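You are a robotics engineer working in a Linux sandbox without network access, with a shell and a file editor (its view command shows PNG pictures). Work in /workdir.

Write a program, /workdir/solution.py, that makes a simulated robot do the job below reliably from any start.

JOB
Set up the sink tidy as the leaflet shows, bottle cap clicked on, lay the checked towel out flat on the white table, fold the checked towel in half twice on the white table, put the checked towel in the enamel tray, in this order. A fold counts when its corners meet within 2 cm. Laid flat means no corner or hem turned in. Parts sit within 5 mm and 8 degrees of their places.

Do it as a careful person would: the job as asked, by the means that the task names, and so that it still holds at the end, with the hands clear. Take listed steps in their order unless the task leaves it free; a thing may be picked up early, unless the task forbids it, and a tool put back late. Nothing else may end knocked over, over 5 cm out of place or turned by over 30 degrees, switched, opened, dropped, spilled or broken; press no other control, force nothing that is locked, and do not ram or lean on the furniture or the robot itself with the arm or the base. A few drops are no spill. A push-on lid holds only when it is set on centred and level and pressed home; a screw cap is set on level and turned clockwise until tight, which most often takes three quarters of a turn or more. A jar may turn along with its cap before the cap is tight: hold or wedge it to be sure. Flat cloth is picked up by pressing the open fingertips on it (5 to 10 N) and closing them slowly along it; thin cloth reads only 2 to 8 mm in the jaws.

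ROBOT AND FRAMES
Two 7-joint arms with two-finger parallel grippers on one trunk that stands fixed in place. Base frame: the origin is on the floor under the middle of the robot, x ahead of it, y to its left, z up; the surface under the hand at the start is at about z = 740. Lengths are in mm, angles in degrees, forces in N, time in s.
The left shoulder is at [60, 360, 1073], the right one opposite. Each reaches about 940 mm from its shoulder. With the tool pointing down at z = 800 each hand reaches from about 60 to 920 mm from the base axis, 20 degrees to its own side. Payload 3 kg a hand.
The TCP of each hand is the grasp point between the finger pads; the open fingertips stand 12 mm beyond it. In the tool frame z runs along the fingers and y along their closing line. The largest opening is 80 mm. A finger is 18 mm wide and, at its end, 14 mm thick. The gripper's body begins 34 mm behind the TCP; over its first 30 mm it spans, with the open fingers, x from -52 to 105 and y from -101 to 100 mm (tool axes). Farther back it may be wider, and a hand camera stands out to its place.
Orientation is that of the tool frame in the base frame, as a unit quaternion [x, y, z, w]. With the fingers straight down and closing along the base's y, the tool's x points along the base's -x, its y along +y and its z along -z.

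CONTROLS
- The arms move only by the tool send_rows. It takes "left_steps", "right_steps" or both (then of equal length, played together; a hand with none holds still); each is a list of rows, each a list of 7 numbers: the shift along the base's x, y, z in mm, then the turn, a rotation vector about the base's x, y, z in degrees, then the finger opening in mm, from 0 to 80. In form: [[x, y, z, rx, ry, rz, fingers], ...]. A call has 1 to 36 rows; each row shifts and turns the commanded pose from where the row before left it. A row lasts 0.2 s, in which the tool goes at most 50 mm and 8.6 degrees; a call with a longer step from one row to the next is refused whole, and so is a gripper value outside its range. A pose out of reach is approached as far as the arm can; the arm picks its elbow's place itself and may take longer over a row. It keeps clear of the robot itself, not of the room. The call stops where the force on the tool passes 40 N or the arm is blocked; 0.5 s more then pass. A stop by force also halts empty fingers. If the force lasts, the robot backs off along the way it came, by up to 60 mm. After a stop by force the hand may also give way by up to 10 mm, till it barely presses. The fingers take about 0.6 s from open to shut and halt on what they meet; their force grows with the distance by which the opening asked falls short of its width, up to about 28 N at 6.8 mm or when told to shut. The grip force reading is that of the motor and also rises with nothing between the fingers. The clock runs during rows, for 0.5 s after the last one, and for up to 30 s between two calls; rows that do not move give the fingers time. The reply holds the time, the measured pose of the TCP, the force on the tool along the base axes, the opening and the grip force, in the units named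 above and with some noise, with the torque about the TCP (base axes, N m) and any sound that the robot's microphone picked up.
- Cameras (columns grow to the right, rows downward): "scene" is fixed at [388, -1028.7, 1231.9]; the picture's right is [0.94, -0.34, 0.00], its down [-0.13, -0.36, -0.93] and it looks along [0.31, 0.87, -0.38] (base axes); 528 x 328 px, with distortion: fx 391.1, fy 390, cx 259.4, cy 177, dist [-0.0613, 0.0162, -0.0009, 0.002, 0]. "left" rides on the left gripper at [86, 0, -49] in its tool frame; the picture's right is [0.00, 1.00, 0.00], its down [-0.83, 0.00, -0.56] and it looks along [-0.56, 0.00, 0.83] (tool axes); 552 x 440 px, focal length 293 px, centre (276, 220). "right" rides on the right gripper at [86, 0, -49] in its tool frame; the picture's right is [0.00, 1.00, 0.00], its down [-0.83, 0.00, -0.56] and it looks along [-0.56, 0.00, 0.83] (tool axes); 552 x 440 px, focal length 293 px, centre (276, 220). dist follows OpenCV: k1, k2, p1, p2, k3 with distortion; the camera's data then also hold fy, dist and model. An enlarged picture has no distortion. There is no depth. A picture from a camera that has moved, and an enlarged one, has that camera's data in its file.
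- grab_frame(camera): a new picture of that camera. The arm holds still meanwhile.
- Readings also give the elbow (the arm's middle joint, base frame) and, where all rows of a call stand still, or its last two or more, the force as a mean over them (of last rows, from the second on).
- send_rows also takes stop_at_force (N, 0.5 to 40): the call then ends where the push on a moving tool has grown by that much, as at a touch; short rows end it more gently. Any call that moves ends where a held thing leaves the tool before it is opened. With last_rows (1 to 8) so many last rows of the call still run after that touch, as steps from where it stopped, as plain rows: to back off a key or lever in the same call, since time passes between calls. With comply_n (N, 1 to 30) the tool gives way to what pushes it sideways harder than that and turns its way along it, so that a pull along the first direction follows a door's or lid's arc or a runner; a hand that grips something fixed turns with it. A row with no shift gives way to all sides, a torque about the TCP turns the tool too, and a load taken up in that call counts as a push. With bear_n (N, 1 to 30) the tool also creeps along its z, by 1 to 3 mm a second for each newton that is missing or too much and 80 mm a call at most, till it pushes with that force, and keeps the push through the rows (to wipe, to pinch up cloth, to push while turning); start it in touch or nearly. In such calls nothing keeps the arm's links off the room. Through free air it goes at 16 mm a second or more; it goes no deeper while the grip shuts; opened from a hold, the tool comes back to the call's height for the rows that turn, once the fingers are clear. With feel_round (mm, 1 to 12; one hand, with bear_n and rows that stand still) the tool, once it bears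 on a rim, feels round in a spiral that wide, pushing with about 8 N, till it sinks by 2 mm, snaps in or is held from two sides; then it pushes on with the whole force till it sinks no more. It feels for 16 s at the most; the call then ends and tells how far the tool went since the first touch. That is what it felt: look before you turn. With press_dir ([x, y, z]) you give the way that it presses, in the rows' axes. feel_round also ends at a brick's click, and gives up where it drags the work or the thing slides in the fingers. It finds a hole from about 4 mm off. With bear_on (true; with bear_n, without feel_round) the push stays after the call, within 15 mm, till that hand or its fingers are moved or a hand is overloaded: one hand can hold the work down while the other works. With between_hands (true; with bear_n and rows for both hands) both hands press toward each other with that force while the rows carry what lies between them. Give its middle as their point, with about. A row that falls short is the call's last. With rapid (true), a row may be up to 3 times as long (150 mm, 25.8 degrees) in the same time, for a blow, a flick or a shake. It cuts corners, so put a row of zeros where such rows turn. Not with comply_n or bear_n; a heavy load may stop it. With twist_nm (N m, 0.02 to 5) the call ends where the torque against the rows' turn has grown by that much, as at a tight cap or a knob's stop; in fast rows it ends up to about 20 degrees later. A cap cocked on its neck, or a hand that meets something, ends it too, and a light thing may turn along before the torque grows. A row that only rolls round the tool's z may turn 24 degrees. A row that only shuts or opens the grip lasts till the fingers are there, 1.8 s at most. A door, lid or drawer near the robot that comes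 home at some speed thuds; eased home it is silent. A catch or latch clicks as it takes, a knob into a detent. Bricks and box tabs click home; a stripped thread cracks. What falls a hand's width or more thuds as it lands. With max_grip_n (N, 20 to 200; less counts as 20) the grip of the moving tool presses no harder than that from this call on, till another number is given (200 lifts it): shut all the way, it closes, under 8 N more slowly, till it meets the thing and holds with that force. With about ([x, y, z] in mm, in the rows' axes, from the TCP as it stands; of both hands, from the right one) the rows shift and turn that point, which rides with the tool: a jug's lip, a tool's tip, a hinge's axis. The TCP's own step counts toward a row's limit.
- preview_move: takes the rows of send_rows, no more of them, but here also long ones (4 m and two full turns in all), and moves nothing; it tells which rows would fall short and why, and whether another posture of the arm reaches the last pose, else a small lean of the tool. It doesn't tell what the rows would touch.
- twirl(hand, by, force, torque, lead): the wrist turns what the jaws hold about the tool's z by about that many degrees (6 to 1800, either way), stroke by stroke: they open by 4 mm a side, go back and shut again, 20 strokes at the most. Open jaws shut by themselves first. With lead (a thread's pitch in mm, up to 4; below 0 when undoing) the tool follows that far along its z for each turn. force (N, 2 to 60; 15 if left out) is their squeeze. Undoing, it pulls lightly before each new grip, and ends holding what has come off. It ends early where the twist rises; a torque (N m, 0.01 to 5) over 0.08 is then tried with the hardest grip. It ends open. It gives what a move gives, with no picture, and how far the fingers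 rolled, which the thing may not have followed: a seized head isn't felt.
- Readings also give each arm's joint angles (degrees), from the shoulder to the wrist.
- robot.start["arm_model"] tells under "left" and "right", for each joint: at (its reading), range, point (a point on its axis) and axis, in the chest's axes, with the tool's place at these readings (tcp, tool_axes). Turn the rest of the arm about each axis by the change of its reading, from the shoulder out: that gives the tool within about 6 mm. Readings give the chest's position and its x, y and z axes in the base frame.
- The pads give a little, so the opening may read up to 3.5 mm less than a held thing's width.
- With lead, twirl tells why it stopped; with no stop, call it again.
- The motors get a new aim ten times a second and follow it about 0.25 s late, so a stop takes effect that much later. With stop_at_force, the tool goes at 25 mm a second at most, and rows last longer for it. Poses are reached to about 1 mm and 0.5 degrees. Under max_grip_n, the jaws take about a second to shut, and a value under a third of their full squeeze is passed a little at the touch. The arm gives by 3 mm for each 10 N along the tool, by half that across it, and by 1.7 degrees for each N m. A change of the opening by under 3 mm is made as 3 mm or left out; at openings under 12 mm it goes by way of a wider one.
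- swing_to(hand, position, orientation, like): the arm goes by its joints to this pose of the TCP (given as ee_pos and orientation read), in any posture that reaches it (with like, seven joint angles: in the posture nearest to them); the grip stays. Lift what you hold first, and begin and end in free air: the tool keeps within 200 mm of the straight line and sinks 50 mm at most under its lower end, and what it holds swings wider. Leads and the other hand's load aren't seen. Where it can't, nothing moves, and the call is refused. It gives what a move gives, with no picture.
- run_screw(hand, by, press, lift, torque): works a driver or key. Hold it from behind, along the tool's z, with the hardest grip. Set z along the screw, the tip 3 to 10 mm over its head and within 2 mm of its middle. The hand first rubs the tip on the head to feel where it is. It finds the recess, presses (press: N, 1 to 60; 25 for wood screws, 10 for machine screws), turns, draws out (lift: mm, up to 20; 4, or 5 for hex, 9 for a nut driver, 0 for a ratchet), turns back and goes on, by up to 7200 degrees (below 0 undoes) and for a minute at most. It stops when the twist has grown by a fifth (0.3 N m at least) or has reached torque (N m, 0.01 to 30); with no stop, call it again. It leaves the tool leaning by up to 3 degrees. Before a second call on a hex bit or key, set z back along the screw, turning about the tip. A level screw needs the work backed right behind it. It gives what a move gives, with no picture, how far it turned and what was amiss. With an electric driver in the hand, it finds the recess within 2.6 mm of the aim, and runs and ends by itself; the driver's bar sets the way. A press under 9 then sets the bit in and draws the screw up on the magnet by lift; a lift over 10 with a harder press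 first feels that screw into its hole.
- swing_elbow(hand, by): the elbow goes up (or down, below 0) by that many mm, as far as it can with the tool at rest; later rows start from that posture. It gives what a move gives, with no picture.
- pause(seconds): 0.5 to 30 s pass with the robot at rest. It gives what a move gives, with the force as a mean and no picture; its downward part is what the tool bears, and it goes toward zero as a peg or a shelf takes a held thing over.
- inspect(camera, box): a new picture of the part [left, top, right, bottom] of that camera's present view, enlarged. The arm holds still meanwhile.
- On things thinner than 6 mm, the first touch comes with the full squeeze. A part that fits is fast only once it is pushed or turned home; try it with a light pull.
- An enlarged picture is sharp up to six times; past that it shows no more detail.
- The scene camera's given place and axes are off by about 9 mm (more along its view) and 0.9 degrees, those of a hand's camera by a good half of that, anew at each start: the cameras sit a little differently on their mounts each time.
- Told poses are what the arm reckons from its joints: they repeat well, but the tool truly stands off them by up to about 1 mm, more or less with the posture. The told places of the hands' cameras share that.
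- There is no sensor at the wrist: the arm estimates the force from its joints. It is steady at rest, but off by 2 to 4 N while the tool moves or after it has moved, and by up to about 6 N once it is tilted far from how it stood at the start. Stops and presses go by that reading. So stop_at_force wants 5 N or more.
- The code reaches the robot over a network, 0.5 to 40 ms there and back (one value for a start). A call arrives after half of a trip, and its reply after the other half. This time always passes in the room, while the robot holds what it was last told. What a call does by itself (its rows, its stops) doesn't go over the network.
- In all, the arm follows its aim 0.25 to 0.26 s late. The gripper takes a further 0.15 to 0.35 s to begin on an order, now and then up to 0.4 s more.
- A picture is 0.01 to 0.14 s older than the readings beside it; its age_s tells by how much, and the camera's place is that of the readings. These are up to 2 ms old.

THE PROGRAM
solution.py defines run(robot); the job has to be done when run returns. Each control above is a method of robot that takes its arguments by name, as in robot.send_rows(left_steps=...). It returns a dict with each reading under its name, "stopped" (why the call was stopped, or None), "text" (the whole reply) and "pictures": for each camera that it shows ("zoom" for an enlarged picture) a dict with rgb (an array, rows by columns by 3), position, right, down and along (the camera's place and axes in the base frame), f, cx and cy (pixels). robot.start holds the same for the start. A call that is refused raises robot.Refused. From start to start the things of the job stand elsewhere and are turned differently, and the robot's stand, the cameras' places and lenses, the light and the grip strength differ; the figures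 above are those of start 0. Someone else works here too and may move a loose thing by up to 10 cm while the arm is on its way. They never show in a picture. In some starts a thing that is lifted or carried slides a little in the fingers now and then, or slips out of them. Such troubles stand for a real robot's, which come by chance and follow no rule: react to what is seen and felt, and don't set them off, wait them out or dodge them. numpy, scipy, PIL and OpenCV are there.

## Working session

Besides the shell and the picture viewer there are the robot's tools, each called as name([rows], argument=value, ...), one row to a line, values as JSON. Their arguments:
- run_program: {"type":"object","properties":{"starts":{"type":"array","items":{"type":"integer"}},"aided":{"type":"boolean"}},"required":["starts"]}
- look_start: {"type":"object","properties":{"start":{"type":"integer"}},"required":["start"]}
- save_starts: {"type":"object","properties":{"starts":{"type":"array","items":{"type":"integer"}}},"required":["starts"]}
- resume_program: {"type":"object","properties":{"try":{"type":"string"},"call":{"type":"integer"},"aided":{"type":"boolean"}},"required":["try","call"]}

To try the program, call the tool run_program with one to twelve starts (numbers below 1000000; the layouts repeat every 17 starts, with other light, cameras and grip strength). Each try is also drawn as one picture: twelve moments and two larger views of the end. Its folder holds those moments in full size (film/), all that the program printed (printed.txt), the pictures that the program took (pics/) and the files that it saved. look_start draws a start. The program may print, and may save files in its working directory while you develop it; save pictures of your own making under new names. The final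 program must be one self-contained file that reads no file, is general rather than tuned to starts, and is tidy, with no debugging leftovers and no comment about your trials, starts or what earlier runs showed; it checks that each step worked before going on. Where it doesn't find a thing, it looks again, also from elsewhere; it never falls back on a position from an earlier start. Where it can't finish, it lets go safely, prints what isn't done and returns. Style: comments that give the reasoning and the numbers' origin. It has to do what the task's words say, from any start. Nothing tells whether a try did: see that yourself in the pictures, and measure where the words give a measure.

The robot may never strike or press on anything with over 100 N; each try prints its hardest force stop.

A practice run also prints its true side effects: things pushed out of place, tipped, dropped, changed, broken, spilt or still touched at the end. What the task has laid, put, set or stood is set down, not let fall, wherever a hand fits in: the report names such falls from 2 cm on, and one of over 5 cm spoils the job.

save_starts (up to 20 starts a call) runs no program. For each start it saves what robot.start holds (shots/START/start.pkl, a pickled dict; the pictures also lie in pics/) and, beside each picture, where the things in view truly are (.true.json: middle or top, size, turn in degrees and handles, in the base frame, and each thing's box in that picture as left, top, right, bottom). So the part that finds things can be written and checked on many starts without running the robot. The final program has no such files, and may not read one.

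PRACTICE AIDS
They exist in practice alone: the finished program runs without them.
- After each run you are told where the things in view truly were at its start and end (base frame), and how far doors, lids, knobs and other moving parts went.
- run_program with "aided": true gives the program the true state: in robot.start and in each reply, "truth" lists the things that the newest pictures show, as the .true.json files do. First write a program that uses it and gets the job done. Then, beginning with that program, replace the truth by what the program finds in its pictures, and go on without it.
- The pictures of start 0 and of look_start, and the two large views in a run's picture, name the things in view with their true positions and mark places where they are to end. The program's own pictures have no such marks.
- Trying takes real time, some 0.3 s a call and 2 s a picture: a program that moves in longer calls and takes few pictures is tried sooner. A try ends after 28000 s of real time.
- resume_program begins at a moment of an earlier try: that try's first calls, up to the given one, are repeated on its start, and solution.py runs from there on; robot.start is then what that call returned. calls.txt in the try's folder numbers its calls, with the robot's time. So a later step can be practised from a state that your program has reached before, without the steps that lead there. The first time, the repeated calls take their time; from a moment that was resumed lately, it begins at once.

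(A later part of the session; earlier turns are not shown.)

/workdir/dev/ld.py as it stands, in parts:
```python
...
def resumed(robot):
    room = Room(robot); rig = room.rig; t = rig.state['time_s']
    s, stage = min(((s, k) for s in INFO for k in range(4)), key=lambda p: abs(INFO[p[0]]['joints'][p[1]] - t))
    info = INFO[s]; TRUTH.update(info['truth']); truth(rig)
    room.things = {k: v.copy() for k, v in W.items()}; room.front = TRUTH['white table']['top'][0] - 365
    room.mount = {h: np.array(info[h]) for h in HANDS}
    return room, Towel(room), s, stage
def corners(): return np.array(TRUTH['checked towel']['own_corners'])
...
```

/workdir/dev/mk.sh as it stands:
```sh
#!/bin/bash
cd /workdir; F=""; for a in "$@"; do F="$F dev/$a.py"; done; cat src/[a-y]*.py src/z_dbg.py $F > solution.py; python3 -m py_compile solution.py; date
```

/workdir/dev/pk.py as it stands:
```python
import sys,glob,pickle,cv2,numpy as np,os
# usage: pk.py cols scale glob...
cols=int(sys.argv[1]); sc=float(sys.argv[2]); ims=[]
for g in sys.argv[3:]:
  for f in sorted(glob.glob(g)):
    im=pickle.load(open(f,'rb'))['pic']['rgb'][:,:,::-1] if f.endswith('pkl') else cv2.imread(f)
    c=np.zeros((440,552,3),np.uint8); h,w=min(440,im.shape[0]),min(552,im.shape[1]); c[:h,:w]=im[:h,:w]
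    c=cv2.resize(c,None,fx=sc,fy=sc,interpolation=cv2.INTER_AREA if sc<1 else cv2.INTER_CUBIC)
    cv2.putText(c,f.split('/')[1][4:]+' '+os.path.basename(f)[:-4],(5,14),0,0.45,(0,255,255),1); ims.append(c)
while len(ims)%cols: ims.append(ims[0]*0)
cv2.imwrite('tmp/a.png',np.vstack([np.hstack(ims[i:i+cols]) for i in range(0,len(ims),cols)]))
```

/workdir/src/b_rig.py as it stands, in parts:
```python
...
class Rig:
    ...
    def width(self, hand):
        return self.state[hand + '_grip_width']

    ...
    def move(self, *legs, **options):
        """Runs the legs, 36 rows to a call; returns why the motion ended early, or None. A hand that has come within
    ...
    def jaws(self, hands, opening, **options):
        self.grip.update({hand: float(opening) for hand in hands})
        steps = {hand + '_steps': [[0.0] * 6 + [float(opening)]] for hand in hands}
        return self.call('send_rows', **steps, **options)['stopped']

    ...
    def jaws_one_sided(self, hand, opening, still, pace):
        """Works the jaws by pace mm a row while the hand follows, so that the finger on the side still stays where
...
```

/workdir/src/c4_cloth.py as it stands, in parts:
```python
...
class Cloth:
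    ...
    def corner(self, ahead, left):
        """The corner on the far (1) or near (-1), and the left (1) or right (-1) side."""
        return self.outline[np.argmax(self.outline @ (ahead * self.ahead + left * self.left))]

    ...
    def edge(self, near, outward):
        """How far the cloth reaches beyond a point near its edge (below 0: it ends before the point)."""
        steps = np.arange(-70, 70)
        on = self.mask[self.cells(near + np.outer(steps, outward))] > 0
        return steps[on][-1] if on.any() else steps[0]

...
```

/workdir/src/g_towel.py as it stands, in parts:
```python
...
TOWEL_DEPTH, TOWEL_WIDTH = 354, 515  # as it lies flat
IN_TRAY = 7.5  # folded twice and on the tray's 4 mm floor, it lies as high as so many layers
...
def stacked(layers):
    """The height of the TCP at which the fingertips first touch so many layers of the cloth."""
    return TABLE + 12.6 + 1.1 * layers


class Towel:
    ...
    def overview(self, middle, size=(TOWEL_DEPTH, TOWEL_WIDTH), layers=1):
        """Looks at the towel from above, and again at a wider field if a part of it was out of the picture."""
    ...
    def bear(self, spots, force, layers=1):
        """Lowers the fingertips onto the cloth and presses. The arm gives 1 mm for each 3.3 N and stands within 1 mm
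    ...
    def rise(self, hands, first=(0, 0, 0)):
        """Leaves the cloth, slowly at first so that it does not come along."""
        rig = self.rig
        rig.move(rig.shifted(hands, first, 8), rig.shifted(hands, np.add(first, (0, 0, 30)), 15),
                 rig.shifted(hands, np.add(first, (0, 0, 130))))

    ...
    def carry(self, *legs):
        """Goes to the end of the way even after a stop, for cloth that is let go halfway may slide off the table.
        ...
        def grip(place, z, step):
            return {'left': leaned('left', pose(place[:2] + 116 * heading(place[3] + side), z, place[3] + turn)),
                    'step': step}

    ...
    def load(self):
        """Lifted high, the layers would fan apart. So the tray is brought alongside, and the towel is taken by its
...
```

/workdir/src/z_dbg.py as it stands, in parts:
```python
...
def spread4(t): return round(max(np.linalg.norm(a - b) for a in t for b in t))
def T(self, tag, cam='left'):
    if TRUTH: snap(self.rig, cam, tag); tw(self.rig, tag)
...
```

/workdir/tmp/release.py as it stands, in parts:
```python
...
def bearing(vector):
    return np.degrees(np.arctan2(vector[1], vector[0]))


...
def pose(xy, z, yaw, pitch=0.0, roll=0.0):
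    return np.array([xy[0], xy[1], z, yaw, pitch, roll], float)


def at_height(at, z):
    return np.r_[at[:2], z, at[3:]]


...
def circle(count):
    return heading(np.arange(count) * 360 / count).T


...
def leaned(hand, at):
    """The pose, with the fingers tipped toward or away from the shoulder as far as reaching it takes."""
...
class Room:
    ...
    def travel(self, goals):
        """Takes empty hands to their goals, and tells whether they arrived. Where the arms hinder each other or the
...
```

```bash
cd /workdir && for d in runs/05[6-9]* runs/06[0-4]*; do echo "$d: $(cat $d/printed.txt | tr '\n' ' ' | cut -c1-600)"; done; ls runs | tail -80 | tr '\n' ' '; cat src/b_rig.py
```

```text
runs/056_start75: 75 (7, 40, 9) [2.0, 1.7, 1.7] before 8 after 28 shift [[1, -1, 0], [-4, 23, -1], [5, 2, 2]] 
runs/057_start75: 75 (9, 24, 10, 7) [8.1, 2.0, 2.2] before 8 after 17 shift [[0, -2, 0], [-4, 10, -1], [1, -3, 1]] 
runs/058_start75: 75 [0.0, 0.0, 0.0] before 8 after 8 shift [[0, 0, 0], [0, 1, 0], [0, 0, 0]] wipe 50 60 -1.0 25 z 762.0 [[0, 0, 0], [0, 0, 0], [0, 0, 0], [0, 0, 0]] 8 wipe 50 60 1.5 8 z 757.8 [[0, 0, 0], [0, 0, 0], [0, 0, 0], [0, 0, 0]] 8 wipe 40 60 6 8 z 756.5 [[0, -7, 0], [0, -7, 0], [0, -7, 0], [1, -7, 0]] 8 
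runs/059_start75: 75 (34, 44, 2, 16, 12, 7) [6.2, 3.4, 3.4] before 8 after 17 shift [[-1, 2, 1], [2, 13, 0], [4, 6, 2]] 
runs/060_start75: 75 [0.0, 0.0, 0.0] before 8 after 7 shift [[0, 0, 0], [-1, 1, 0], [0, 0, 0]] tug [0.0, 0.0, 0.0] 757.1848484848485 before 7 [[3, -3, 1], [4, 2, 6], [1, -2, 5]] after 7 [[3, -3, 1], [4, 2, 6], [1, -2, 5]] tug [0.0, 0.0, 0.0] 756.0848484848485 before 7 [[3, -3, 1], [4, 2, 6], [1, -2, 5]] after 10 [[2, -3, 1], [7, 1, 7], [1, -2, 6]] 
runs/061_start75: 75 (16, 30, 48) [7.3, 3.4, 3.4] before 8 after 18 shift [[1, 3, 0], [-1, 16, -1], [5, 6, 2]] 
runs/062_start75: 75 [7.0, 2.2, 2.2] before 8 after 17 shift [[-1, 0, 0], [-2, 12, 0], [2, 2, 1]] tug [2.5, 2.5, 2.5] 759.6878787878788 before 17 [[2, -3, 1], [3, 13, 6], [3, 0, 6]] after 21 [[1, -2, 1], [20, -3, 5], [3, 1, 7]] tug [14.3, 13.7, 13.7] 758.778787878788 before 21 [[1, -2, 1], [20, -3, 5], [3, 1, 7]] after 26 [[0, -3, 1], [25, -6, 5], [2, 1, 8]] 
runs/063_start75: 75 [8.1, 2.5, 2.5] before 8 after 16 shift [[-1, 3, 1], [-5, 14, 0], [-1, 8, 1]] nudge (3, 25, 40, 2.5, 2, 8) [np.float64(1.6), np.float64(1.9), np.float64(3.7)] 759.3 before 16 [[2, 0, 2], [0, 15, 6], [0, 6, 6]] after 16 [[2, 0, 2], [0, 15, 6], [0, 6, 6]] nudge (3, 25, 40, 5.5, 2, 8) [np.float64(0.7), np.float64(0.7), np.float64(1.9), np.float64(6.3)] 758.3 before 16 [[2, 0, 2], [0, 15, 6], [0, 6, 6]] after 15 [[3, 0, 1], [0, 14, 6], [0, 6, 5]] nudge (3, 25, 40, 4, 2, 16) [np.float64(1.2), np.float64(2.2), np.float64(4.7)] 759.3 before 15 [[3, 0, 1], [0, 14, 6], [0, 6, 5]] after 15 [[3, -1, 1
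runs/064_start75: 75 [8.1, 2.5, 2.5] before 8 after 25 shift [[-1, 1, 0], [-6, 21, -1], [3, 3, 4]] tug [2.5, 2.5, 2.5] 759.6878787878788 before 25 [[2, -2, 1], [-1, 22, 5], [4, 1, 9]] after 16 [[3, -2, 1], [-10, 7, 0], [4, 1, 5]] tug [2.5, 2.5, 2.5] 759.6878787878788 before 16 [[3, -2, 1], [-10, 7, 0], [4, 1, 5]] after 16 [[4, -2, 1], [-9, 7, 0], [4, 1, 4]] tug [2.5, 2.5, 2.5] 757.9818181818182 before 16 [[4, -2, 1], [-9, 7, 0], [4, 1, 4]] after 22 [[4, -1, 1], [-16, 8, 0], [4, 2, 5]] 
051_start18 051_start19 051_start20 051_start21 051_start22 051_start23 051_start24 051_start25 051_start26 051_start27 051_start28 052_start29 052_start30 052_start31 052_start32 052_start33 052_start34 052_start35 052_start36 052_start37 052_start38 052_start39 052_start40 053_start41 053_start42 053_start43 053_start44 053_start45 053_start46 053_start47 053_start48 053_start49 053_start50 053_start51 053_start52 054_start53 054_start54 054_start55 054_start56 054_start57 054_start58 054_start59 054_start60 054_start61 054_start62 054_start63 054_start64 055_start65 055_start66 055_start67 055_start68 055_start69 055_start70 055_start71 055_start72 055_start73 055_start74 055_start75 055_start76 056_start75 057_start75 058_start75 059_start75 060_start75 061_start75 062_start75 063_start75 064_start75 065_start77 065_start78 065_start79 065_start80 065_start81 065_start82 065_start83 065_start84 065_start85 065_start86 065_start87 065_start88 # ---- Moving the robot ----

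class Rig:
    """The robot, with the newest readings and the pose each hand was last told."""

    def __init__(self, robot):
        self.robot = robot
        self.state = dict(robot.start)
        self.aim = {hand: self.measured(hand) for hand in HANDS}
        self.grip = {hand: min(80.0, self.width(hand)) for hand in HANDS}
        self.heard = ''

    def call(self, name, **arguments):
        reply = getattr(self.robot, name)(**arguments)
        self.state.update(reply)
        self.heard += reply.get('heard') or ''
        if reply.get('heard'): log('   HEARD', reply['heard'])  #D
        return reply

    def measured(self, hand):
        at = np.array(self.state[hand + '_ee_pos'], float)
        turn = Rotation.from_quat(self.state[hand + '_orientation']) * FINGERS_DOWN.inv()
        yaw, pitch, roll = turn.as_euler('ZYX', degrees=True)
        return pose(at, at[2], wrap(yaw, middle_yaw(hand, at)), pitch, roll)

    def force(self, hand):
        return np.array(self.state[hand + '_wrist_force'], float)

    def width(self, hand):
        return self.state[hand + '_grip_width']

    def rows(self, legs, turn_step=8.2):
        """Rows along straight legs; a leg is a dict of goals by hand, with its step in mm a row. The usual steps stay
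        just inside a row's limits of 50 mm and 8.6 degrees."""
        hands = [hand for hand in HANDS if any(hand in leg for leg in legs)]
        at = {hand: self.aim[hand] for hand in hands}
        rows = {hand: [] for hand in hands}
        for leg in legs:
            way = {hand: leg.get(hand, at[hand]) - at[hand] for hand in hands}
            count = max(max(np.linalg.norm(w[:3]) / leg.get('step', 45), np.abs(w[3:]).sum() / turn_step, 1)
                        for w in way.values())
            count = int(np.ceil(count))
            for hand in hands:
                for _ in range(count):
                    goal = at[hand] + way[hand] / count
                    turn = (attitude(goal) * attitude(at[hand]).inv()).as_rotvec(degrees=True)
                    rows[hand].append([float(v) for v in (*(goal - at[hand])[:3], *turn, self.grip[hand])])
                    at[hand] = goal
        for hand in hands:  # the arm follows late, and is to be at rest when the call returns
            rows[hand].append([0.0] * 6 + [self.grip[hand]])
        return rows, at

    def move(self, *legs, **options):
        """Runs the legs, 36 rows to a call; returns why the motion ended early, or None. A hand that has come within
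        a few mm of its goal is counted as there, so that the readings' small errors do not add up."""
        rows, goals = self.rows(legs)
        stopped = None
        for first in range(0, len(next(iter(rows.values()))), 36):
            steps = {hand + '_steps': rows[hand][first:first + 36] for hand in rows}
            reply = self.call('send_rows', **steps, **options)
            stopped = reply['stopped'] or ('short' if 'short by' in reply['text'] else None)
            if stopped == 'short': log('   SHORT', np.round(list(goals.values())).tolist(), [l[:10] + l[62:150] for l in reply['text'].split('\n') if 'short' in l])  #D
            elif stopped and 'as was asked' not in stopped: log('   STOP', stopped[:90], np.round([self.measured(h) for h in goals]).tolist())  #D
            if stopped:
                break
        misses = {hand: np.linalg.norm(self.measured(hand)[:3] - goal[:3]) for hand, goal in goals.items()}
        if stopped == 'short' and max(misses.values()) < 10:
            stopped = None
        for hand, goal in goals.items():
            self.aim[hand] = goal if misses[hand] < 6 and not stopped else self.measured(hand)
        return stopped

    def reaches(self, hand, poses):
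        """Whether the arm could go through the poses; nothing moves."""
        rows = self.rows([{hand: at, 'step': 200} for at in poses], 40)[0][hand]
        try:
            text = self.robot.preview_move(**{hand + '_steps': rows})['text']
        except self.robot.Refused:
            return False
        log('   preview', len(rows), text[:200].replace('\n', ' '))  #D
        return 'short by' not in text

    def go(self, hand, goal, step=45, **options):
        return self.move({hand: goal, 'step': step}, **options)

    def shifted(self, hands, by, step=45):
        return {**{hand: self.aim[hand] + np.r_[by, 0, 0, 0] for hand in hands}, 'step': step}

    def shift(self, hands, by, step=45, **options):
        return self.move(self.shifted(hands, by, step), **options)

    def trim(self, hand):
        """A pose is reached only to a mm or two and half a degree, but the readings show what is missing."""
        goal = self.aim[hand]
        was = (self.measured(hand) - goal)[[0, 1, 4, 5]].round(1)  #D
        for _ in range(2):
            miss = (self.measured(hand) - goal) * [1, 1, 0, 0, 1, 1]
            if np.linalg.norm(miss[:2]) > 0.4 or np.linalg.norm(miss[4:]) > 0.2:
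                self.aim[hand] = goal + miss
                self.go(hand, goal)
        log('   trim', was, (self.measured(hand) - goal)[[0, 1, 4, 5]].round(1))  #D

    def swing(self, hand, goal):
        """Goes by the joints, to the posture with the elbow on top; tells whether there was a way."""
        try:
            self.call('swing_to', hand=hand, position=goal[:3].tolist(), like=upright_joints(hand, goal).tolist(),
                      orientation=attitude(goal).as_quat().tolist())
        except self.robot.Refused:
            log('   swing refused', hand, np.round(goal).tolist())  #D
            return False
        self.aim[hand] = goal if np.linalg.norm(self.measured(hand)[:3] - goal[:3]) < 6 else self.measured(hand)
        return True

    def unwind(self, hand):
        """Long runs of rows let the elbow drift sideways, toward the joints' stops; this sets it upright."""
        drift = np.array(self.state[hand + '_joint angles']) - upright_joints(hand, self.aim[hand])
        if np.abs(drift[[0, 2]]).max() > 22:
            self.swing(hand, self.aim[hand])

    def jaws(self, hands, opening, **options):
        self.grip.update({hand: float(opening) for hand in hands})
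        steps = {hand + '_steps': [[0.0] * 6 + [float(opening)]] for hand in hands}
        return self.call('send_rows', **steps, **options)['stopped']

    def open_slowly(self, hand, opening):
        self.grip[hand] = float(opening)
        steps = [[0.0] * 6 + [float(width)] for width in np.linspace(6, opening, 9)]
        if self.call('send_rows', **{hand + '_steps': steps}, max_grip_n=200)['stopped']:
            self.jaws([hand], opening)

    def jaws_one_sided(self, hand, opening, still, pace):
        """Works the jaws by pace mm a row while the hand follows, so that the finger on the side still stays where
        it is. The gripper answers about a row later than the arm, so one of them is given a row's start."""
        first = self.grip[hand]
        count = int(np.ceil(abs(opening - first) / pace))
        shares = np.clip(np.arange(count + 4) / count, 0, 1)
        later = np.r_[0, shares[:-1]]
        moves, widths = (shares, later) if opening < first else (later, shares)
        way = (first - opening) / 2 * still
        steps = [[*map(float, share * way), 0.0, 0.0, 0.0, 0.0, float(first + width * (opening - first))]
                 for share, width in zip(np.diff(moves), widths[1:])]
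        stopped = self.call('send_rows', **{hand + '_steps': steps}, max_grip_n=200)['stopped']
        if stopped: log('   STOP one-sided', stopped[:90])  #D
        self.aim[hand] = self.measured(hand) if stopped else self.aim[hand] + np.r_[way, 0, 0, 0, 0]
        self.grip[hand] = float(opening)
        if stopped:  # a wad that collapses in the jaws is taken for a loss, and ends the call
            self.jaws([hand], opening)


def middle_yaw(hand, xy):
    """The yaw at the middle of the last joint's range (-209 to 119 degrees)."""
    return bearing(xy[:2] - SHOULDER[hand]) + (45 if hand == 'right' else -45)


def wrist_of(hand, at):
    """The wrist from the shoulder. By the arm model it lies 210 mm behind the TCP and 88 mm to the near side."""
    axis = attitude(at).apply([0, 0, 1])
    arm = at[:3] - 210 * axis - np.r_[SHOULDER[hand], SHOULDER_HEIGHT]
    return arm - 88 * unit(arm - (arm @ axis) * axis)


def upright_joints(hand, at):
    """Roughly the joint angles for a pose with the elbow on top. By the arm model the links are 327 and 393 mm long,
    and their cranks add 14.6 and 26.8 degrees to the readings."""
    wrist = wrist_of(hand, at)
    span = np.clip(np.linalg.norm(wrist), 220, 715)
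    shoulder = (np.degrees(np.arccos(wrist[2] / np.linalg.norm(wrist)))
                - np.degrees(np.arccos((327 ** 2 + span ** 2 - 393 ** 2) / (2 * 327 * span))) - 14.6)
    elbow = 26.8 + np.degrees(np.arccos((span ** 2 - 327 ** 2 - 393 ** 2) / (2 * 327 * 393)))
    lean = at[4] * np.cos(np.radians(at[3] - bearing(wrist)))
    mirror = 1 if hand == 'right' else -1
    return np.array([mirror * bearing(wrist), shoulder, 0, elbow, 0, 180 - shoulder - elbow + lean,
                     mirror * (bearing(wrist) - at[3])])
```

```bash
cd /workdir && cat > tmp/z.py <<'E'
import pickle,cv2,numpy as np,sys,glob
ims=[]
for g in sys.argv[1:]:
  for f in sorted(glob.glob(g)):
    d=pickle.load(open(f,'rb')); p=d['pic']
    t=[t for t in d['truth'] if t['name']=='checked towel'][0]
    c=np.array(t['own_corners'])
    def pr(x):
        v=np.array(x)-p['position']; z=v@p['along']; return np.array([p['cx']+p['f']*(v@p['right'])/z,p['cy']+p['f']*(v@p['down'])/z])
    m=pr(c.mean(0)+[30,15,0]); S=5; R=50
    M=np.array([[S,0,S*(R-m[0])],[0,S,S*(R-m[1])]])
    im=cv2.warpAffine(p['rgb'][:,:,::-1].copy(),M,(2*R*S,2*R*S),flags=cv2.INTER_CUBIC)
    for i,x in enumerate(c):
        q=(M@np.r_[pr(x),1]).astype(int); cv2.circle(im,tuple(map(int,q)),3,(0,255,0),1); cv2.putText(im,str(i),tuple(map(int,q+5)),0,0.4,(0,0,0),1)
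    cv2.putText(im,f[9:-4],(5,14),0,0.5,(255,0,0),1); ims.append(im)
while len(ims)%4: ims.append(ims[0]*0)
cv2.imwrite('tmp/a.png',np.vstack([np.hstack(ims[i:i+4]) for i in range(0,len(ims),4)]))
E
python3 tmp/z.py 'runs/065_start84/05[1456]*' 'runs/065_start83/05[3478]*' 'runs/065_start80/05[2367]*'
```

```text
(no output)
```

View /workdir/tmp/a.png

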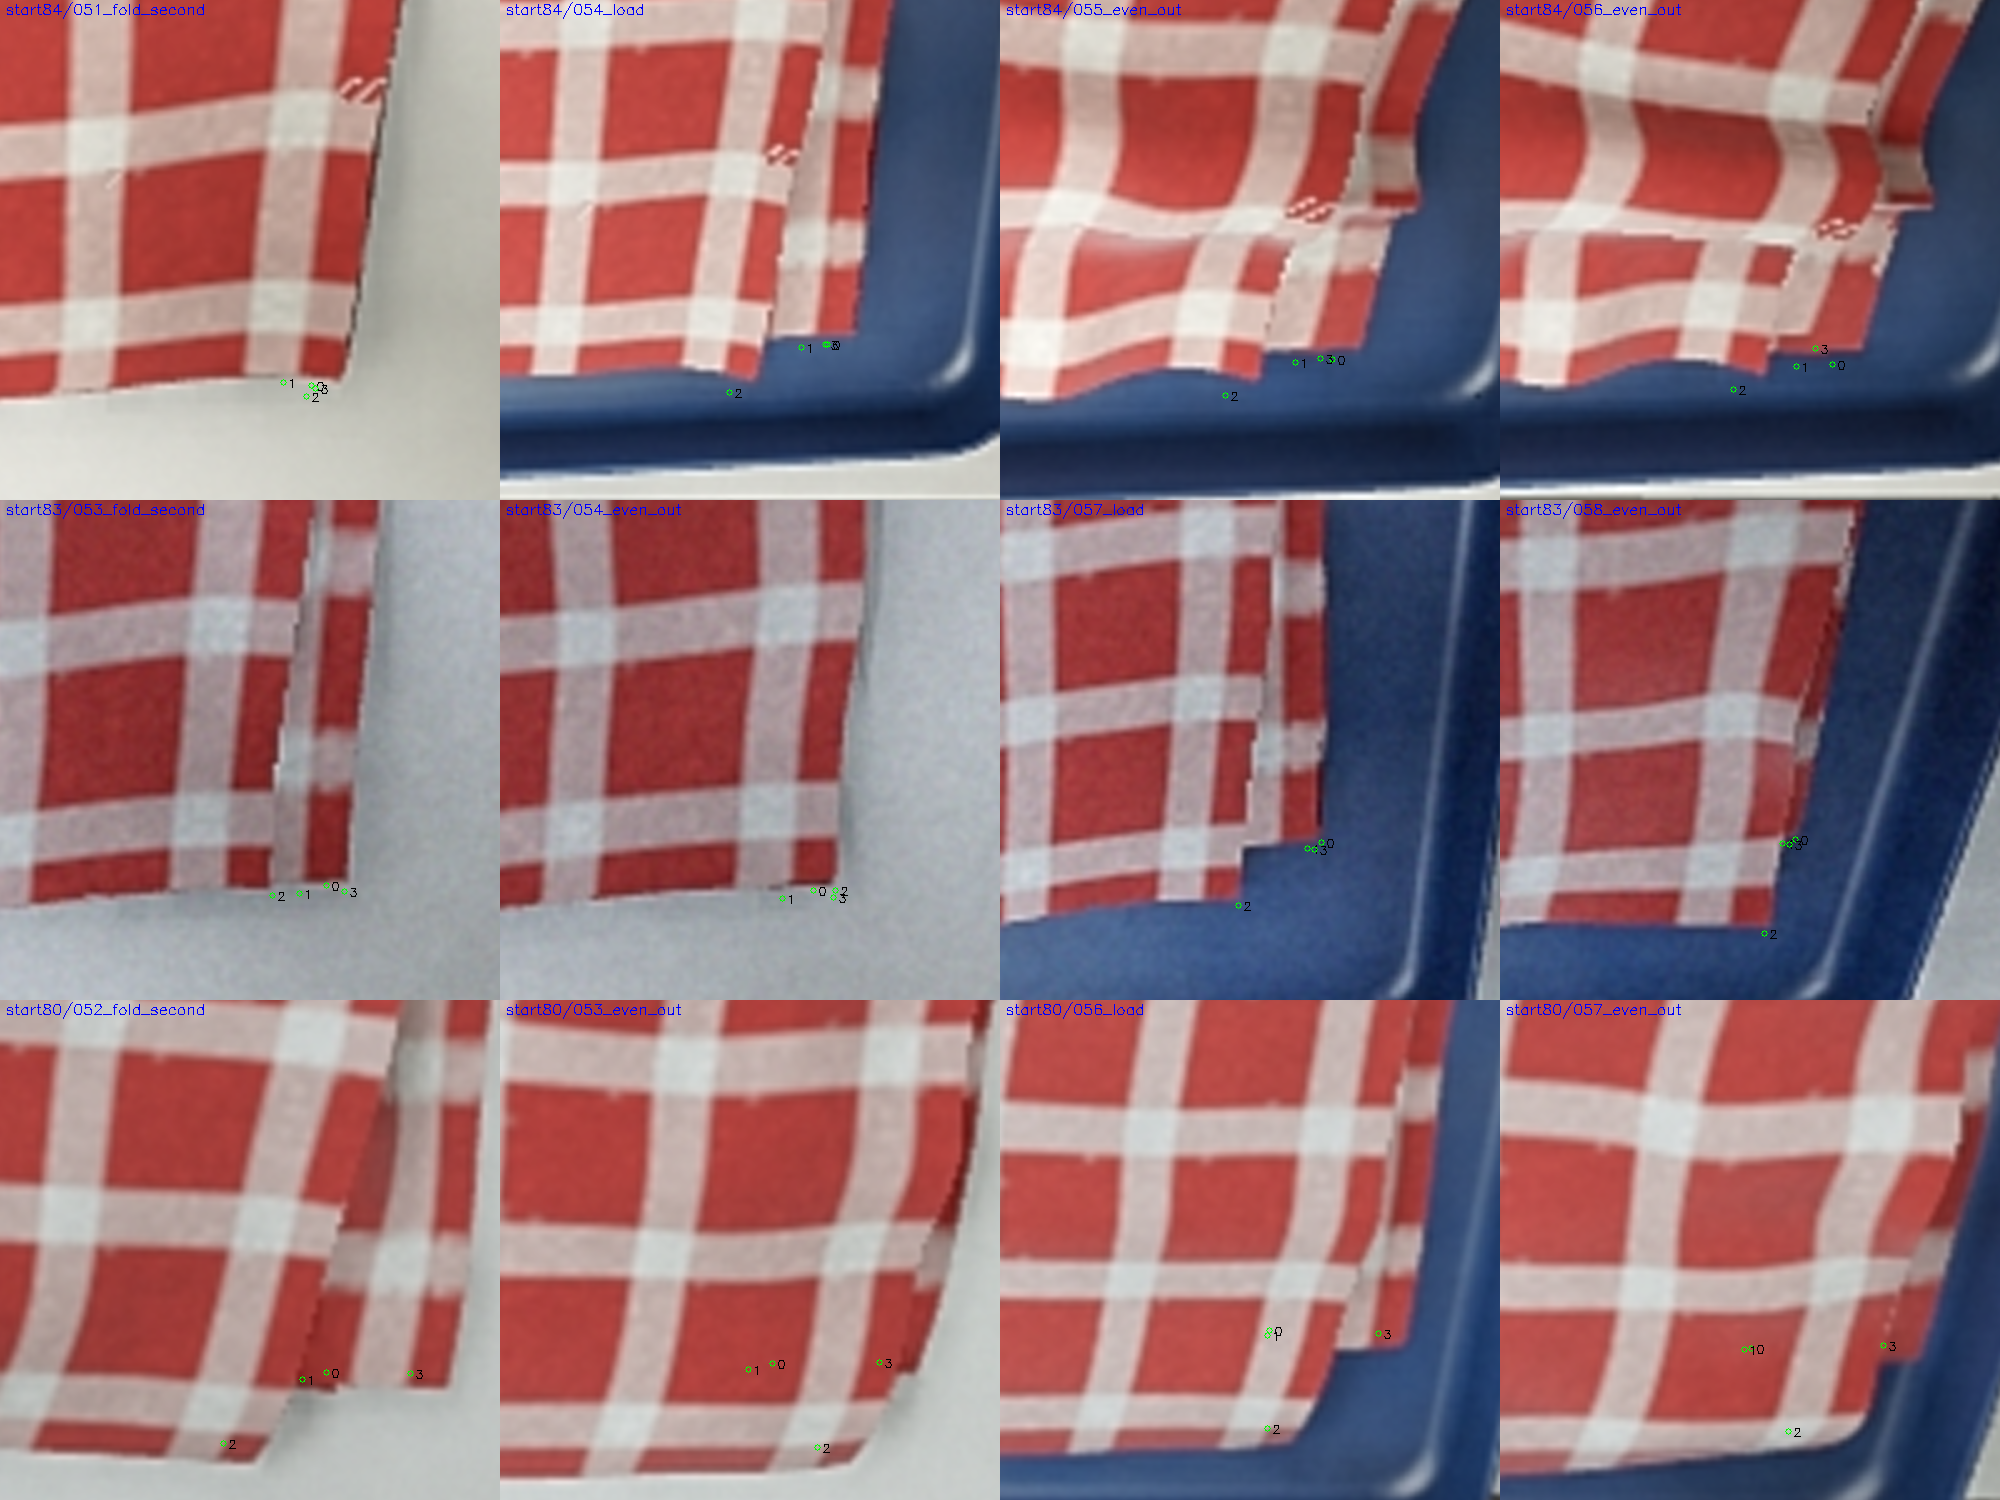

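```bash
cd /workdir && for d in runs/056_start75 runs/057_start75 runs/059_start75 runs/062_start75; do echo == $d; grep -v cloth $d/log.txt | cut -c1-150 | head -14; done; cat dev/drop.py; python3 dev/pk.py 4 0.8 'runs/057_start75/*.pkl' 'runs/059_start75/*.pkl'; ls runs/057_start75 runs/059_start75
```

```text
== runs/056_start75
  [453] towel before [[401, -144, 742], [398, -141, 741], [403, -140, 747], [399, -143, 746]] 760.0 0.27 sides [4, 8, 5, 5] spread 8 w 23.8 80.1
  [462] towel run [[401, -144, 742], [398, -141, 741], [403, -140, 747], [399, -143, 746]] 760.0 0.27 sides [4, 8, 5, 5] spread 8 w 80.1 80.1
   bear 9 [[1.1], [3.7], [6.6], [8.2]] [751.6]
  [476] towel shut [[402, -142, 742], [399, -139, 741], [400, -130, 747], [401, -141, 747]] 777.0 0.25 sides [4, 11, 11, 5] spread 13 w 2.0 80.1
  [478] towel lifted [[407, -140, 742], [405, -137, 741], [403, -122, 746], [406, -139, 747]] 790.0 0.25 sides [4, 16, 17, 5] spread 19 w 1.7 80.1
  [491] towel cross_load [[425, 193, 746], [421, 197, 745], [422, 221, 750], [427, 197, 752]] 774.0 0.26 sides [6, 25, 25, 7] spread 28 w 80.1 80.1
== runs/057_start75
  [453] towel before [[401, -144, 742], [398, -141, 741], [403, -140, 747], [399, -143, 746]] 760.0 0.27 sides [4, 8, 5, 5] spread 8 w 23.8 80.1
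  [462] towel run [[401, -144, 742], [398, -141, 741], [403, -140, 747], [399, -143, 746]] 760.0 0.27 sides [4, 8, 5, 5] spread 8 w 80.1 80.1
   bear 10 [[7.4], [10.0]] [751.3]
  [474] towel borne [[401, -144, 742], [398, -141, 741], [403, -140, 747], [399, -143, 746]] 760.0 0.27 sides [4, 8, 5, 5] spread 8 w 24.4 80.1
  [476] towel shut [[400, -146, 742], [398, -143, 741], [398, -129, 747], [399, -145, 749]] 767.0 0.26 sides [4, 15, 16, 7] spread 18 w 8.1 80.1
  [478] towel lifted [[400, -139, 742], [397, -136, 741], [398, -122, 747], [399, -138, 749]] 782.0 0.25 sides [4, 15, 16, 7] spread 18 w 2.0 80.1
  [479] towel high [[401, -113, 742], [398, -110, 741], [399, -95, 747], [400, -112, 749]] 798.0 0.25 sides [4, 16, 17, 7] spread 19 w 2.0 80.1
  [496] towel line_load [[414, 222, 746], [411, 227, 745], [412, 238, 750], [413, 222, 751]] 763.0 0.26 sides [6, 12, 16, 5] spread 17 w 80.1 80.1
== runs/059_start75
  [453] towel before [[401, -144, 742], [398, -141, 741], [403, -140, 747], [399, -143, 746]] 760.0 0.27 sides [4, 8, 5, 5] spread 8 w 23.8 80.1
  [462] towel run [[401, -144, 742], [398, -141, 741], [403, -140, 747], [399, -143, 746]] 760.0 0.27 sides [4, 8, 5, 5] spread 8 w 80.1 80.1
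  [472] towel touch [[401, -144, 742], [398, -141, 741], [403, -140, 747], [399, -143, 746]] 760.0 0.27 sides [4, 8, 5, 5] spread 8 w 44.0 80.1
  [474] towel rolled [[401, -144, 742], [398, -141, 741], [403, -140, 747], [399, -143, 746]] 760.0 0.27 sides [4, 8, 5, 5] spread 8 w 44.0 80.1
  [475] towel borne [[401, -144, 742], [398, -141, 741], [403, -140, 747], [399, -143, 746]] 760.0 0.27 sides [4, 8, 5, 5] spread 8 w 44.0 80.1
   force [-2.8  1.8  4.1]
  [483] towel shut [[400, -144, 742], [398, -141, 741], [402, -139, 747], [399, -143, 746]] 798.0 0.24 sides [4, 7, 5, 4] spread 7 w 6.2 80.1
  [484] towel lifted [[400, -138, 742], [397, -135, 741], [403, -128, 747], [399, -136, 748]] 807.0 0.23 sides [4, 11, 9, 6] spread 12 w 3.4 80.1
  [502] towel roll_load [[399, 200, 747], [397, 201, 745], [404, 215, 751], [402, 205, 752]] 764.0 0.27 sides [3, 17, 10, 8] spread 17 w 80.1 80.1
== runs/062_start75
  [453] towel before [[401, -144, 742], [398, -141, 741], [403, -140, 747], [399, -143, 746]] 760.0 0.27 sides [4, 8, 5, 5] spread 8 w 23.8 80.1
  [462] towel run [[401, -144, 742], [398, -141, 741], [403, -140, 747], [399, -143, 746]] 760.0 0.27 sides [4, 8, 5, 5] spread 8 w 80.1 80.1
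   bear 8 [[2.6], [5.4], [4.9], [7.4]] [749.7]
  [503] towel lane_load [[390, 202, 746], [388, 205, 745], [391, 218, 751], [391, 205, 751]] 762.0 0.26 sides [4, 15, 13, 6] spread 17 w 80.1 80.1
   bear 4 [[3.8]] [759.7]
  [512] towel borne [[390, 202, 747], [388, 205, 745], [391, 218, 748], [391, 205, 748]] 762.0 0.26 sides [4, 14, 13, 3] spread 16 w 58.0 80.1
  [516] towel shut [[389, 203, 747], [386, 206, 745], [410, 217, 750], [391, 206, 753]] 766.0 0.26 sides [5, 27, 22, 7] spread 27 w 2.5 80.1
  [519] towel pulled [[385, 202, 746], [383, 204, 745], [406, 197, 749], [387, 205, 753]] 781.0 0.26 sides [3, 24, 21, 8] spread 24 w 2.5 80.1
  [522] towel opened [[384, 202, 746], [383, 204, 745], [403, 201, 750], [386, 205, 752]] 766.0 0.26 sides [2, 21, 18, 7] spread 21 w 58.2 80.1
   bear 7 [[6.5]] [758.8]
  [527] towel borne [[384, 202, 748], [383, 204, 745], [403, 201, 748], [386, 205, 751]] 766.0 0.26 sides [4, 20, 18, 5] spread 20 w 58.2 80.1
  [530] towel shut [[400, 197, 746], [397, 200, 745], [428, 196, 748], [403, 200, 755]] 770.0 0.24 sides [4, 31, 26, 10] spread 31 w 14.3 80.1
  [532] towel pulled [[397, 185, 746], [394, 188, 745], [429, 183, 758], [398, 188, 755]] 776.0 0.24 sides [4, 38, 32, 10] spread 38 w 13.7 80.1
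  [535] towel opened [[383, 187, 746], [383, 190, 745], [408, 184, 750], [385, 191, 753]] 772.0 0.26 sides [3, 26, 24, 8] spread 26 w 58.0 80.1
def run(robot):
    room = Room(robot)
    rng = np.random.default_rng(int(robot.start['pictures']['scene']['rgb'].sum()) % 100000)
    drops = {n for n in SEATS if rng.random() < 0.42}
    bad = rng.random() < 0.3
    log('DROPS', drops, bad); print(sorted(drops), bad, end=' ')
    A = Assembly(room); rig = room.rig
    carry0, insert0 = A.carry, A.insert
    def carry(name, load, goal):
        if name in drops:
            drops.discard(name)
            s = rig.aim['right']; mid = s + (goal - s) * rng.uniform(0.15, 0.6); mid[2] = s[2] + rng.uniform(35, 75)
            carry0(name, load, mid)
            w = rig.width('right')
            rig.call('send_rows', right_steps=[[*map(float, 12 * unit((goal - s)[:2])), 0, 0, 0, 0, min(w + 8, 80)]] * 3)
            rig.aim['right'] = rig.measured('right')
            rig.go('right', rig.aim['right'] + 60 * UP); rig.jaws(['right'], 0)
            log('  DROPPED', name)
            return False
        return carry0(name, load, goal)
    state = {'bad': bad}
    def insert(name, goal):
        if name == 'sponge' and state['bad']:
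            state['bad'] = False
            rig.go('right', goal + np.r_[6 * heading(goal[3]), 12, 0, 0, 0], 5); log('  BAD SEAT')
            return True
        return insert0(name, goal)
    A.carry, A.insert = carry, insert
    try:
        room.survey()
        A.build()
        say(room.rig, 'built'); print([seated(room.rig, n)[1:] for n in SEATS])
    except (GiveUp, robot.Refused) as trouble:
        print('GAVE UP', trouble); log('GAVE UP', trouble)
    room.withdraw()
runs/057_start75:
001_before.pkl
002_run.pkl
003_borne.pkl
004_shut.pkl
005_lifted.pkl
006_high.pkl
007_line_load.pkl
calls.txt
film
film.png
log.txt
pics
printed.txt
solution.py

runs/059_start75:
001_before.pkl
002_run.pkl
003_touch.pkl
004_rolled.pkl
005_borne.pkl
006_shut.pkl
007_lifted.pkl
008_roll_load.pkl
calls.txt
film
film.png
log.txt
pics
printed.txt
solution.py
```

View /workdir/tmp/a.png

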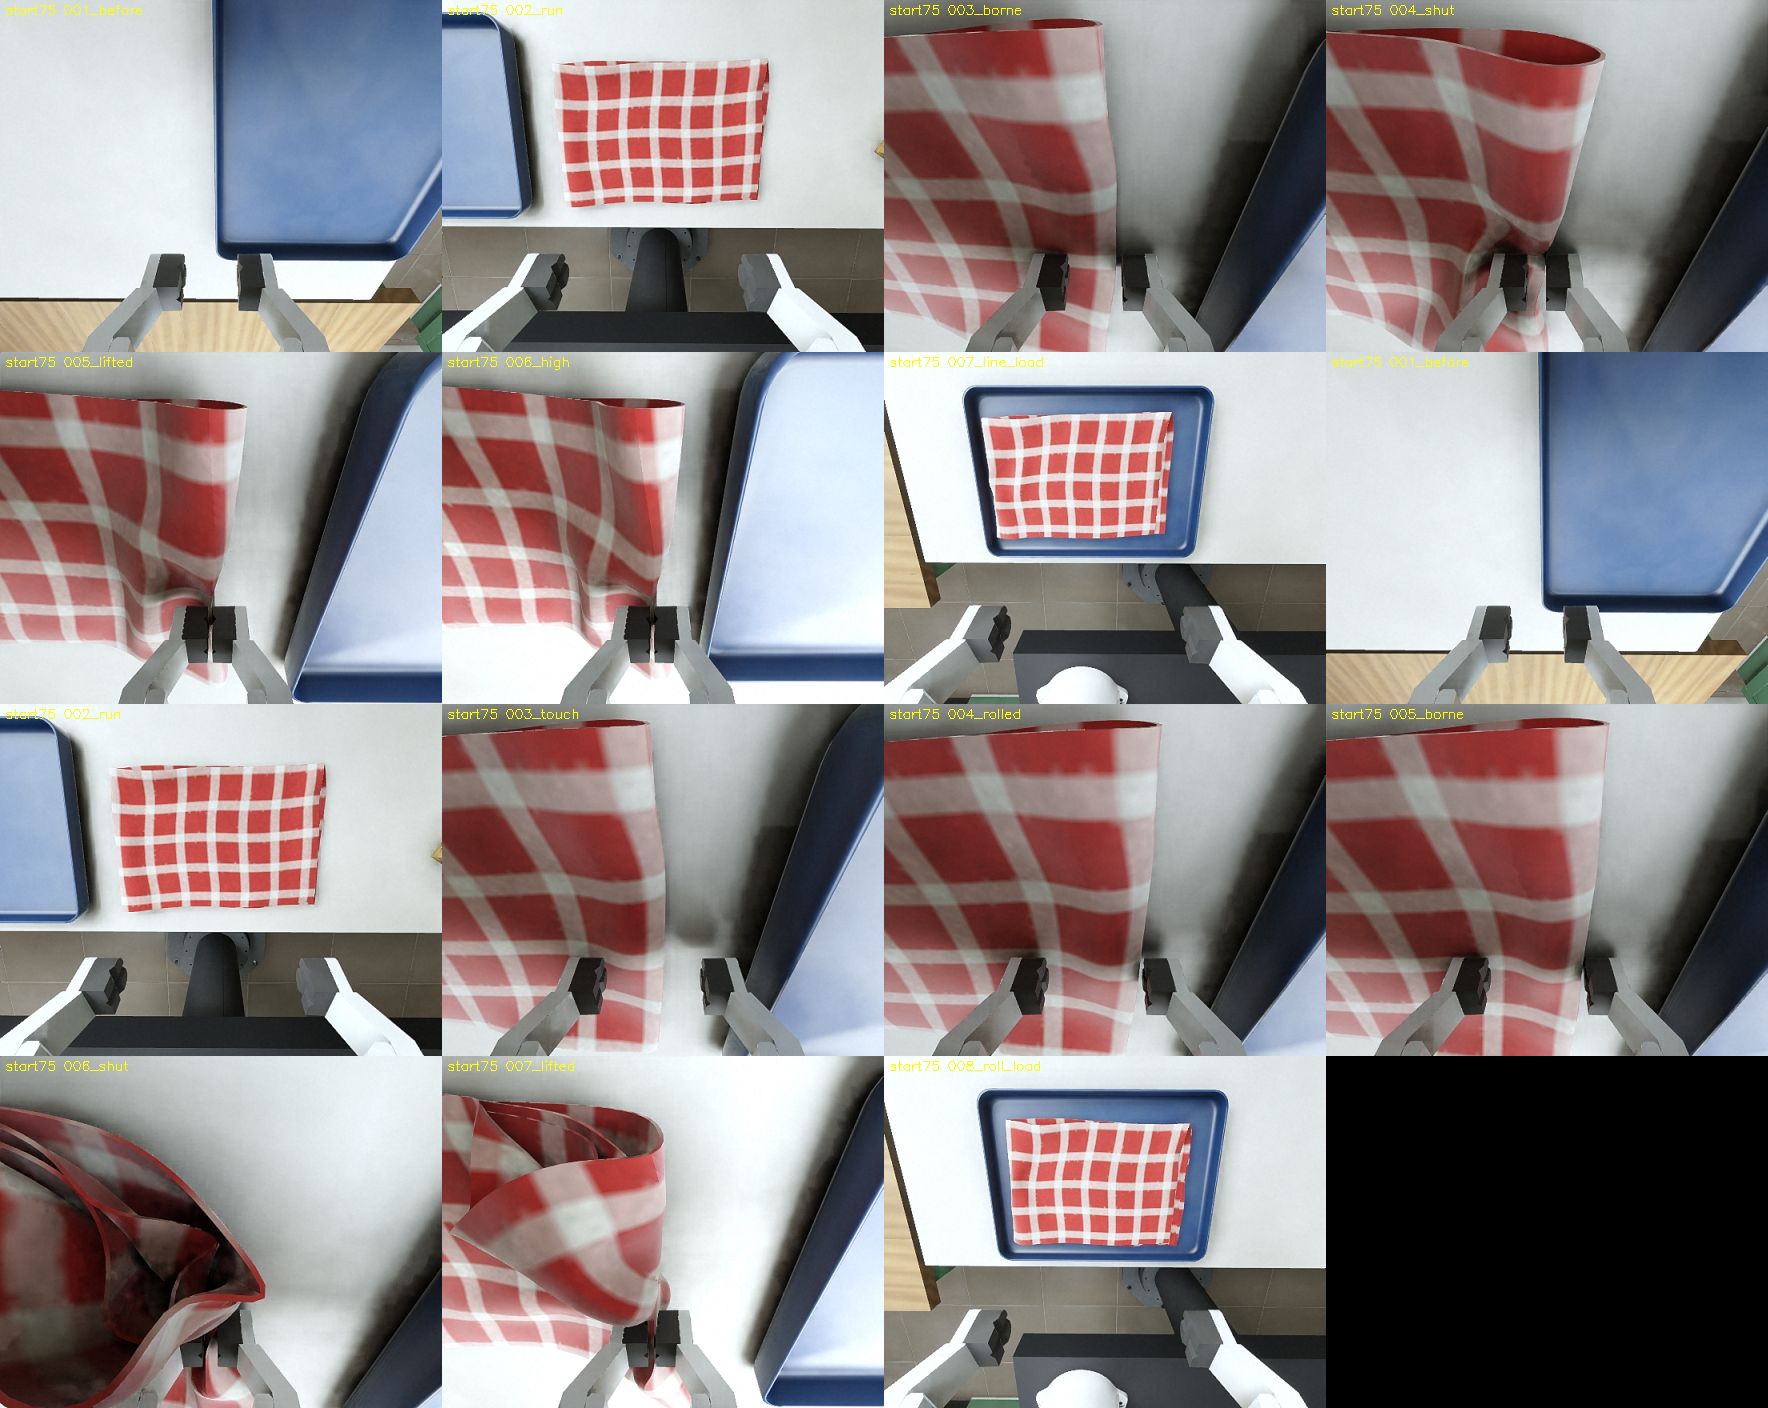

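```bash
cd /workdir && cat > dev/pin.py <<'E'
def R(tag, b):
    c = corners(); a = c - c[1]; print(tag, (a - b)[[0, 2, 3]].astype(int).tolist(), end='; ')
def pin_load(self, inner, opening, force, roll, pin_force=9, back=0):
    rig = self.rig; cl = self.cloth; ahead, left = cl.ahead, cl.left; tray = self.room.things['tray']
    c = corners(); b = c - c[1]
    near = cl.middle + TOWEL_WIDTH / 4 * left; fold = near + cl.edge(near, left) * left
    at = lambda xy, z, step: {'left': leaned('left', pose(xy, z, bearing(ahead))), 'step': step}
    hold = fold - inner * left
    spot = {'left': at(hold + opening / 2 * left, stacked(0), 0)['left'] - np.r_[np.zeros(5), roll]}
    pin = {'right': leaned('right', pose(cl.corner(-1, -1) + 45 * ahead + 35 * left, stacked(0), bearing(left)))}
    rig.grip.update(left=float(opening), right=50.0)
    self.room.travel({h: leaned(h, at_height(p, 880)) for h, p in {**spot, **pin}.items()})
    self.bear(pin, pin_force, 4)
    self.bear(spot, force, 2); T(self, 'borne', 'left'); R('borne', b)
    rig.jaws_one_sided('left', 0, -left, 6); w = [rig.width('left')]; T(self, 'shut'); R('shut', b)
    rig.move(at(hold - back * left, 790, 10)); w.append(rig.width('left')); T(self, 'lifted'); R('lifted', b)
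    self.rise(['right']); T(self, 'free'); R('free', b)
    end = tray[:2] + (TOWEL_WIDTH / 4 - inner + 10) * left
    self.carry(at(hold + 25 * left, 806, 10), at(end - 60 * left, 806, 16), at(end, 776, 10)); w.append(rig.width('left'))
    T(self, 'dragged', 'right'); R('dragged', b)
    rig.jaws(['left'], 30)
    self.rise(['left'], (*(12 * left), 4))
    self.overview(tray[:2], (270, 360), IN_TRAY); R('end', b)
    print(w, spread4(corners()))
def run(robot):
    room, towel, s, stage = resumed(robot); rig = room.rig
    T(towel, 'before'); c = corners()
    towel.overview(c[1, :2] + [88, 128], (230, 320), 4)
    pin_load(towel, 16, 30, 8, 2)
E
dev/mk.sh info055 ld pin
```

```text
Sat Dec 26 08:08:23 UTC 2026
```

resume_program(try="055_start75", call=231, aided=true)

```text
start 75: the program ran to its end; ended at 505 s after 24 calls; force stops 0; side effects: none; picture: runs/066_start75/film.png
truly, at the start (base frame, mm): sink tidy middle [502.0, -379.0, 756.0], turned -31.0 degrees; dish sponge middle [674.0, -426.0, 769.0], turned 11.0 degrees; brush cup middle [532.0, -203.0, 773.0], turned -119.0 degrees; pot brush middle [433.0, -514.0, 790.0], turned 130.0 degrees; soap bottle middle [699.0, -209.0, 797.0], turned -104.0 degrees; bottle cap middle [743.0, -335.0, 753.0], turned -171.0 degrees; checked towel middle [579.0, 33.0, 753.0], its own corners [[400.0, -35.0, 741.0], [715.0, -116.0, 741.0], [758.0, 95.0, 746.0], [443.0, 183.0, 741.0]], 39% lying open; white table top [725.0, 20.0, 740.0], turned 90.0 degrees; towel tray top [568.0, 336.0, 744.0], turned -77.0 degrees; enamel tray middle [568.0, 336.0, 754.0], turned -77.0 degrees
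truly, at the end (base frame, mm): sink tidy middle [502.0, -379.0, 756.0], turned -31.0 degrees; dish sponge middle [521.0, -347.0, 775.0], turned -31.0 degrees; brush cup middle [461.0, -372.0, 779.0], turned -140.0 degrees; pot brush middle [460.0, -371.0, 800.0], turned 149.0 degrees; soap bottle middle [527.0, -413.0, 803.0], turned -33.0 degrees; bottle cap middle [527.0, -413.0, 860.0], turned 172.0 degrees; checked towel middle [493.0, 326.0, 747.0], its own corners [[410.0, 195.0, 746.0], [407.0, 197.0, 745.0], [411.0, 219.0, 750.0], [412.0, 202.0, 752.0]], 27% lying open; white table top [725.0, 20.0, 740.0], turned 90.0 degrees; towel tray top [496.0, 323.0, 744.0], turned 0.0 degrees; enamel tray middle [496.0, 323.0, 754.0], turned 0.0 degrees
borne [[0, 0, 0], [0, 1, 2], [0, 1, 2]]; shut [[0, 0, 0], [0, 1, 2], [0, 1, 3]]; lifted [[0, 0, 0], [0, 1, 3], [0, 1, 3]]; free [[0, 0, 0], [-1, 5, 1], [0, 0, 2]]; dragged [[-1, 1, 0], [-2, 21, -1], [4, 7, 2]]; end [[0, 1, 0], [-1, 21, -1], [4, 7, 2]]; [6.4, 2.0, 2.0] 24
```

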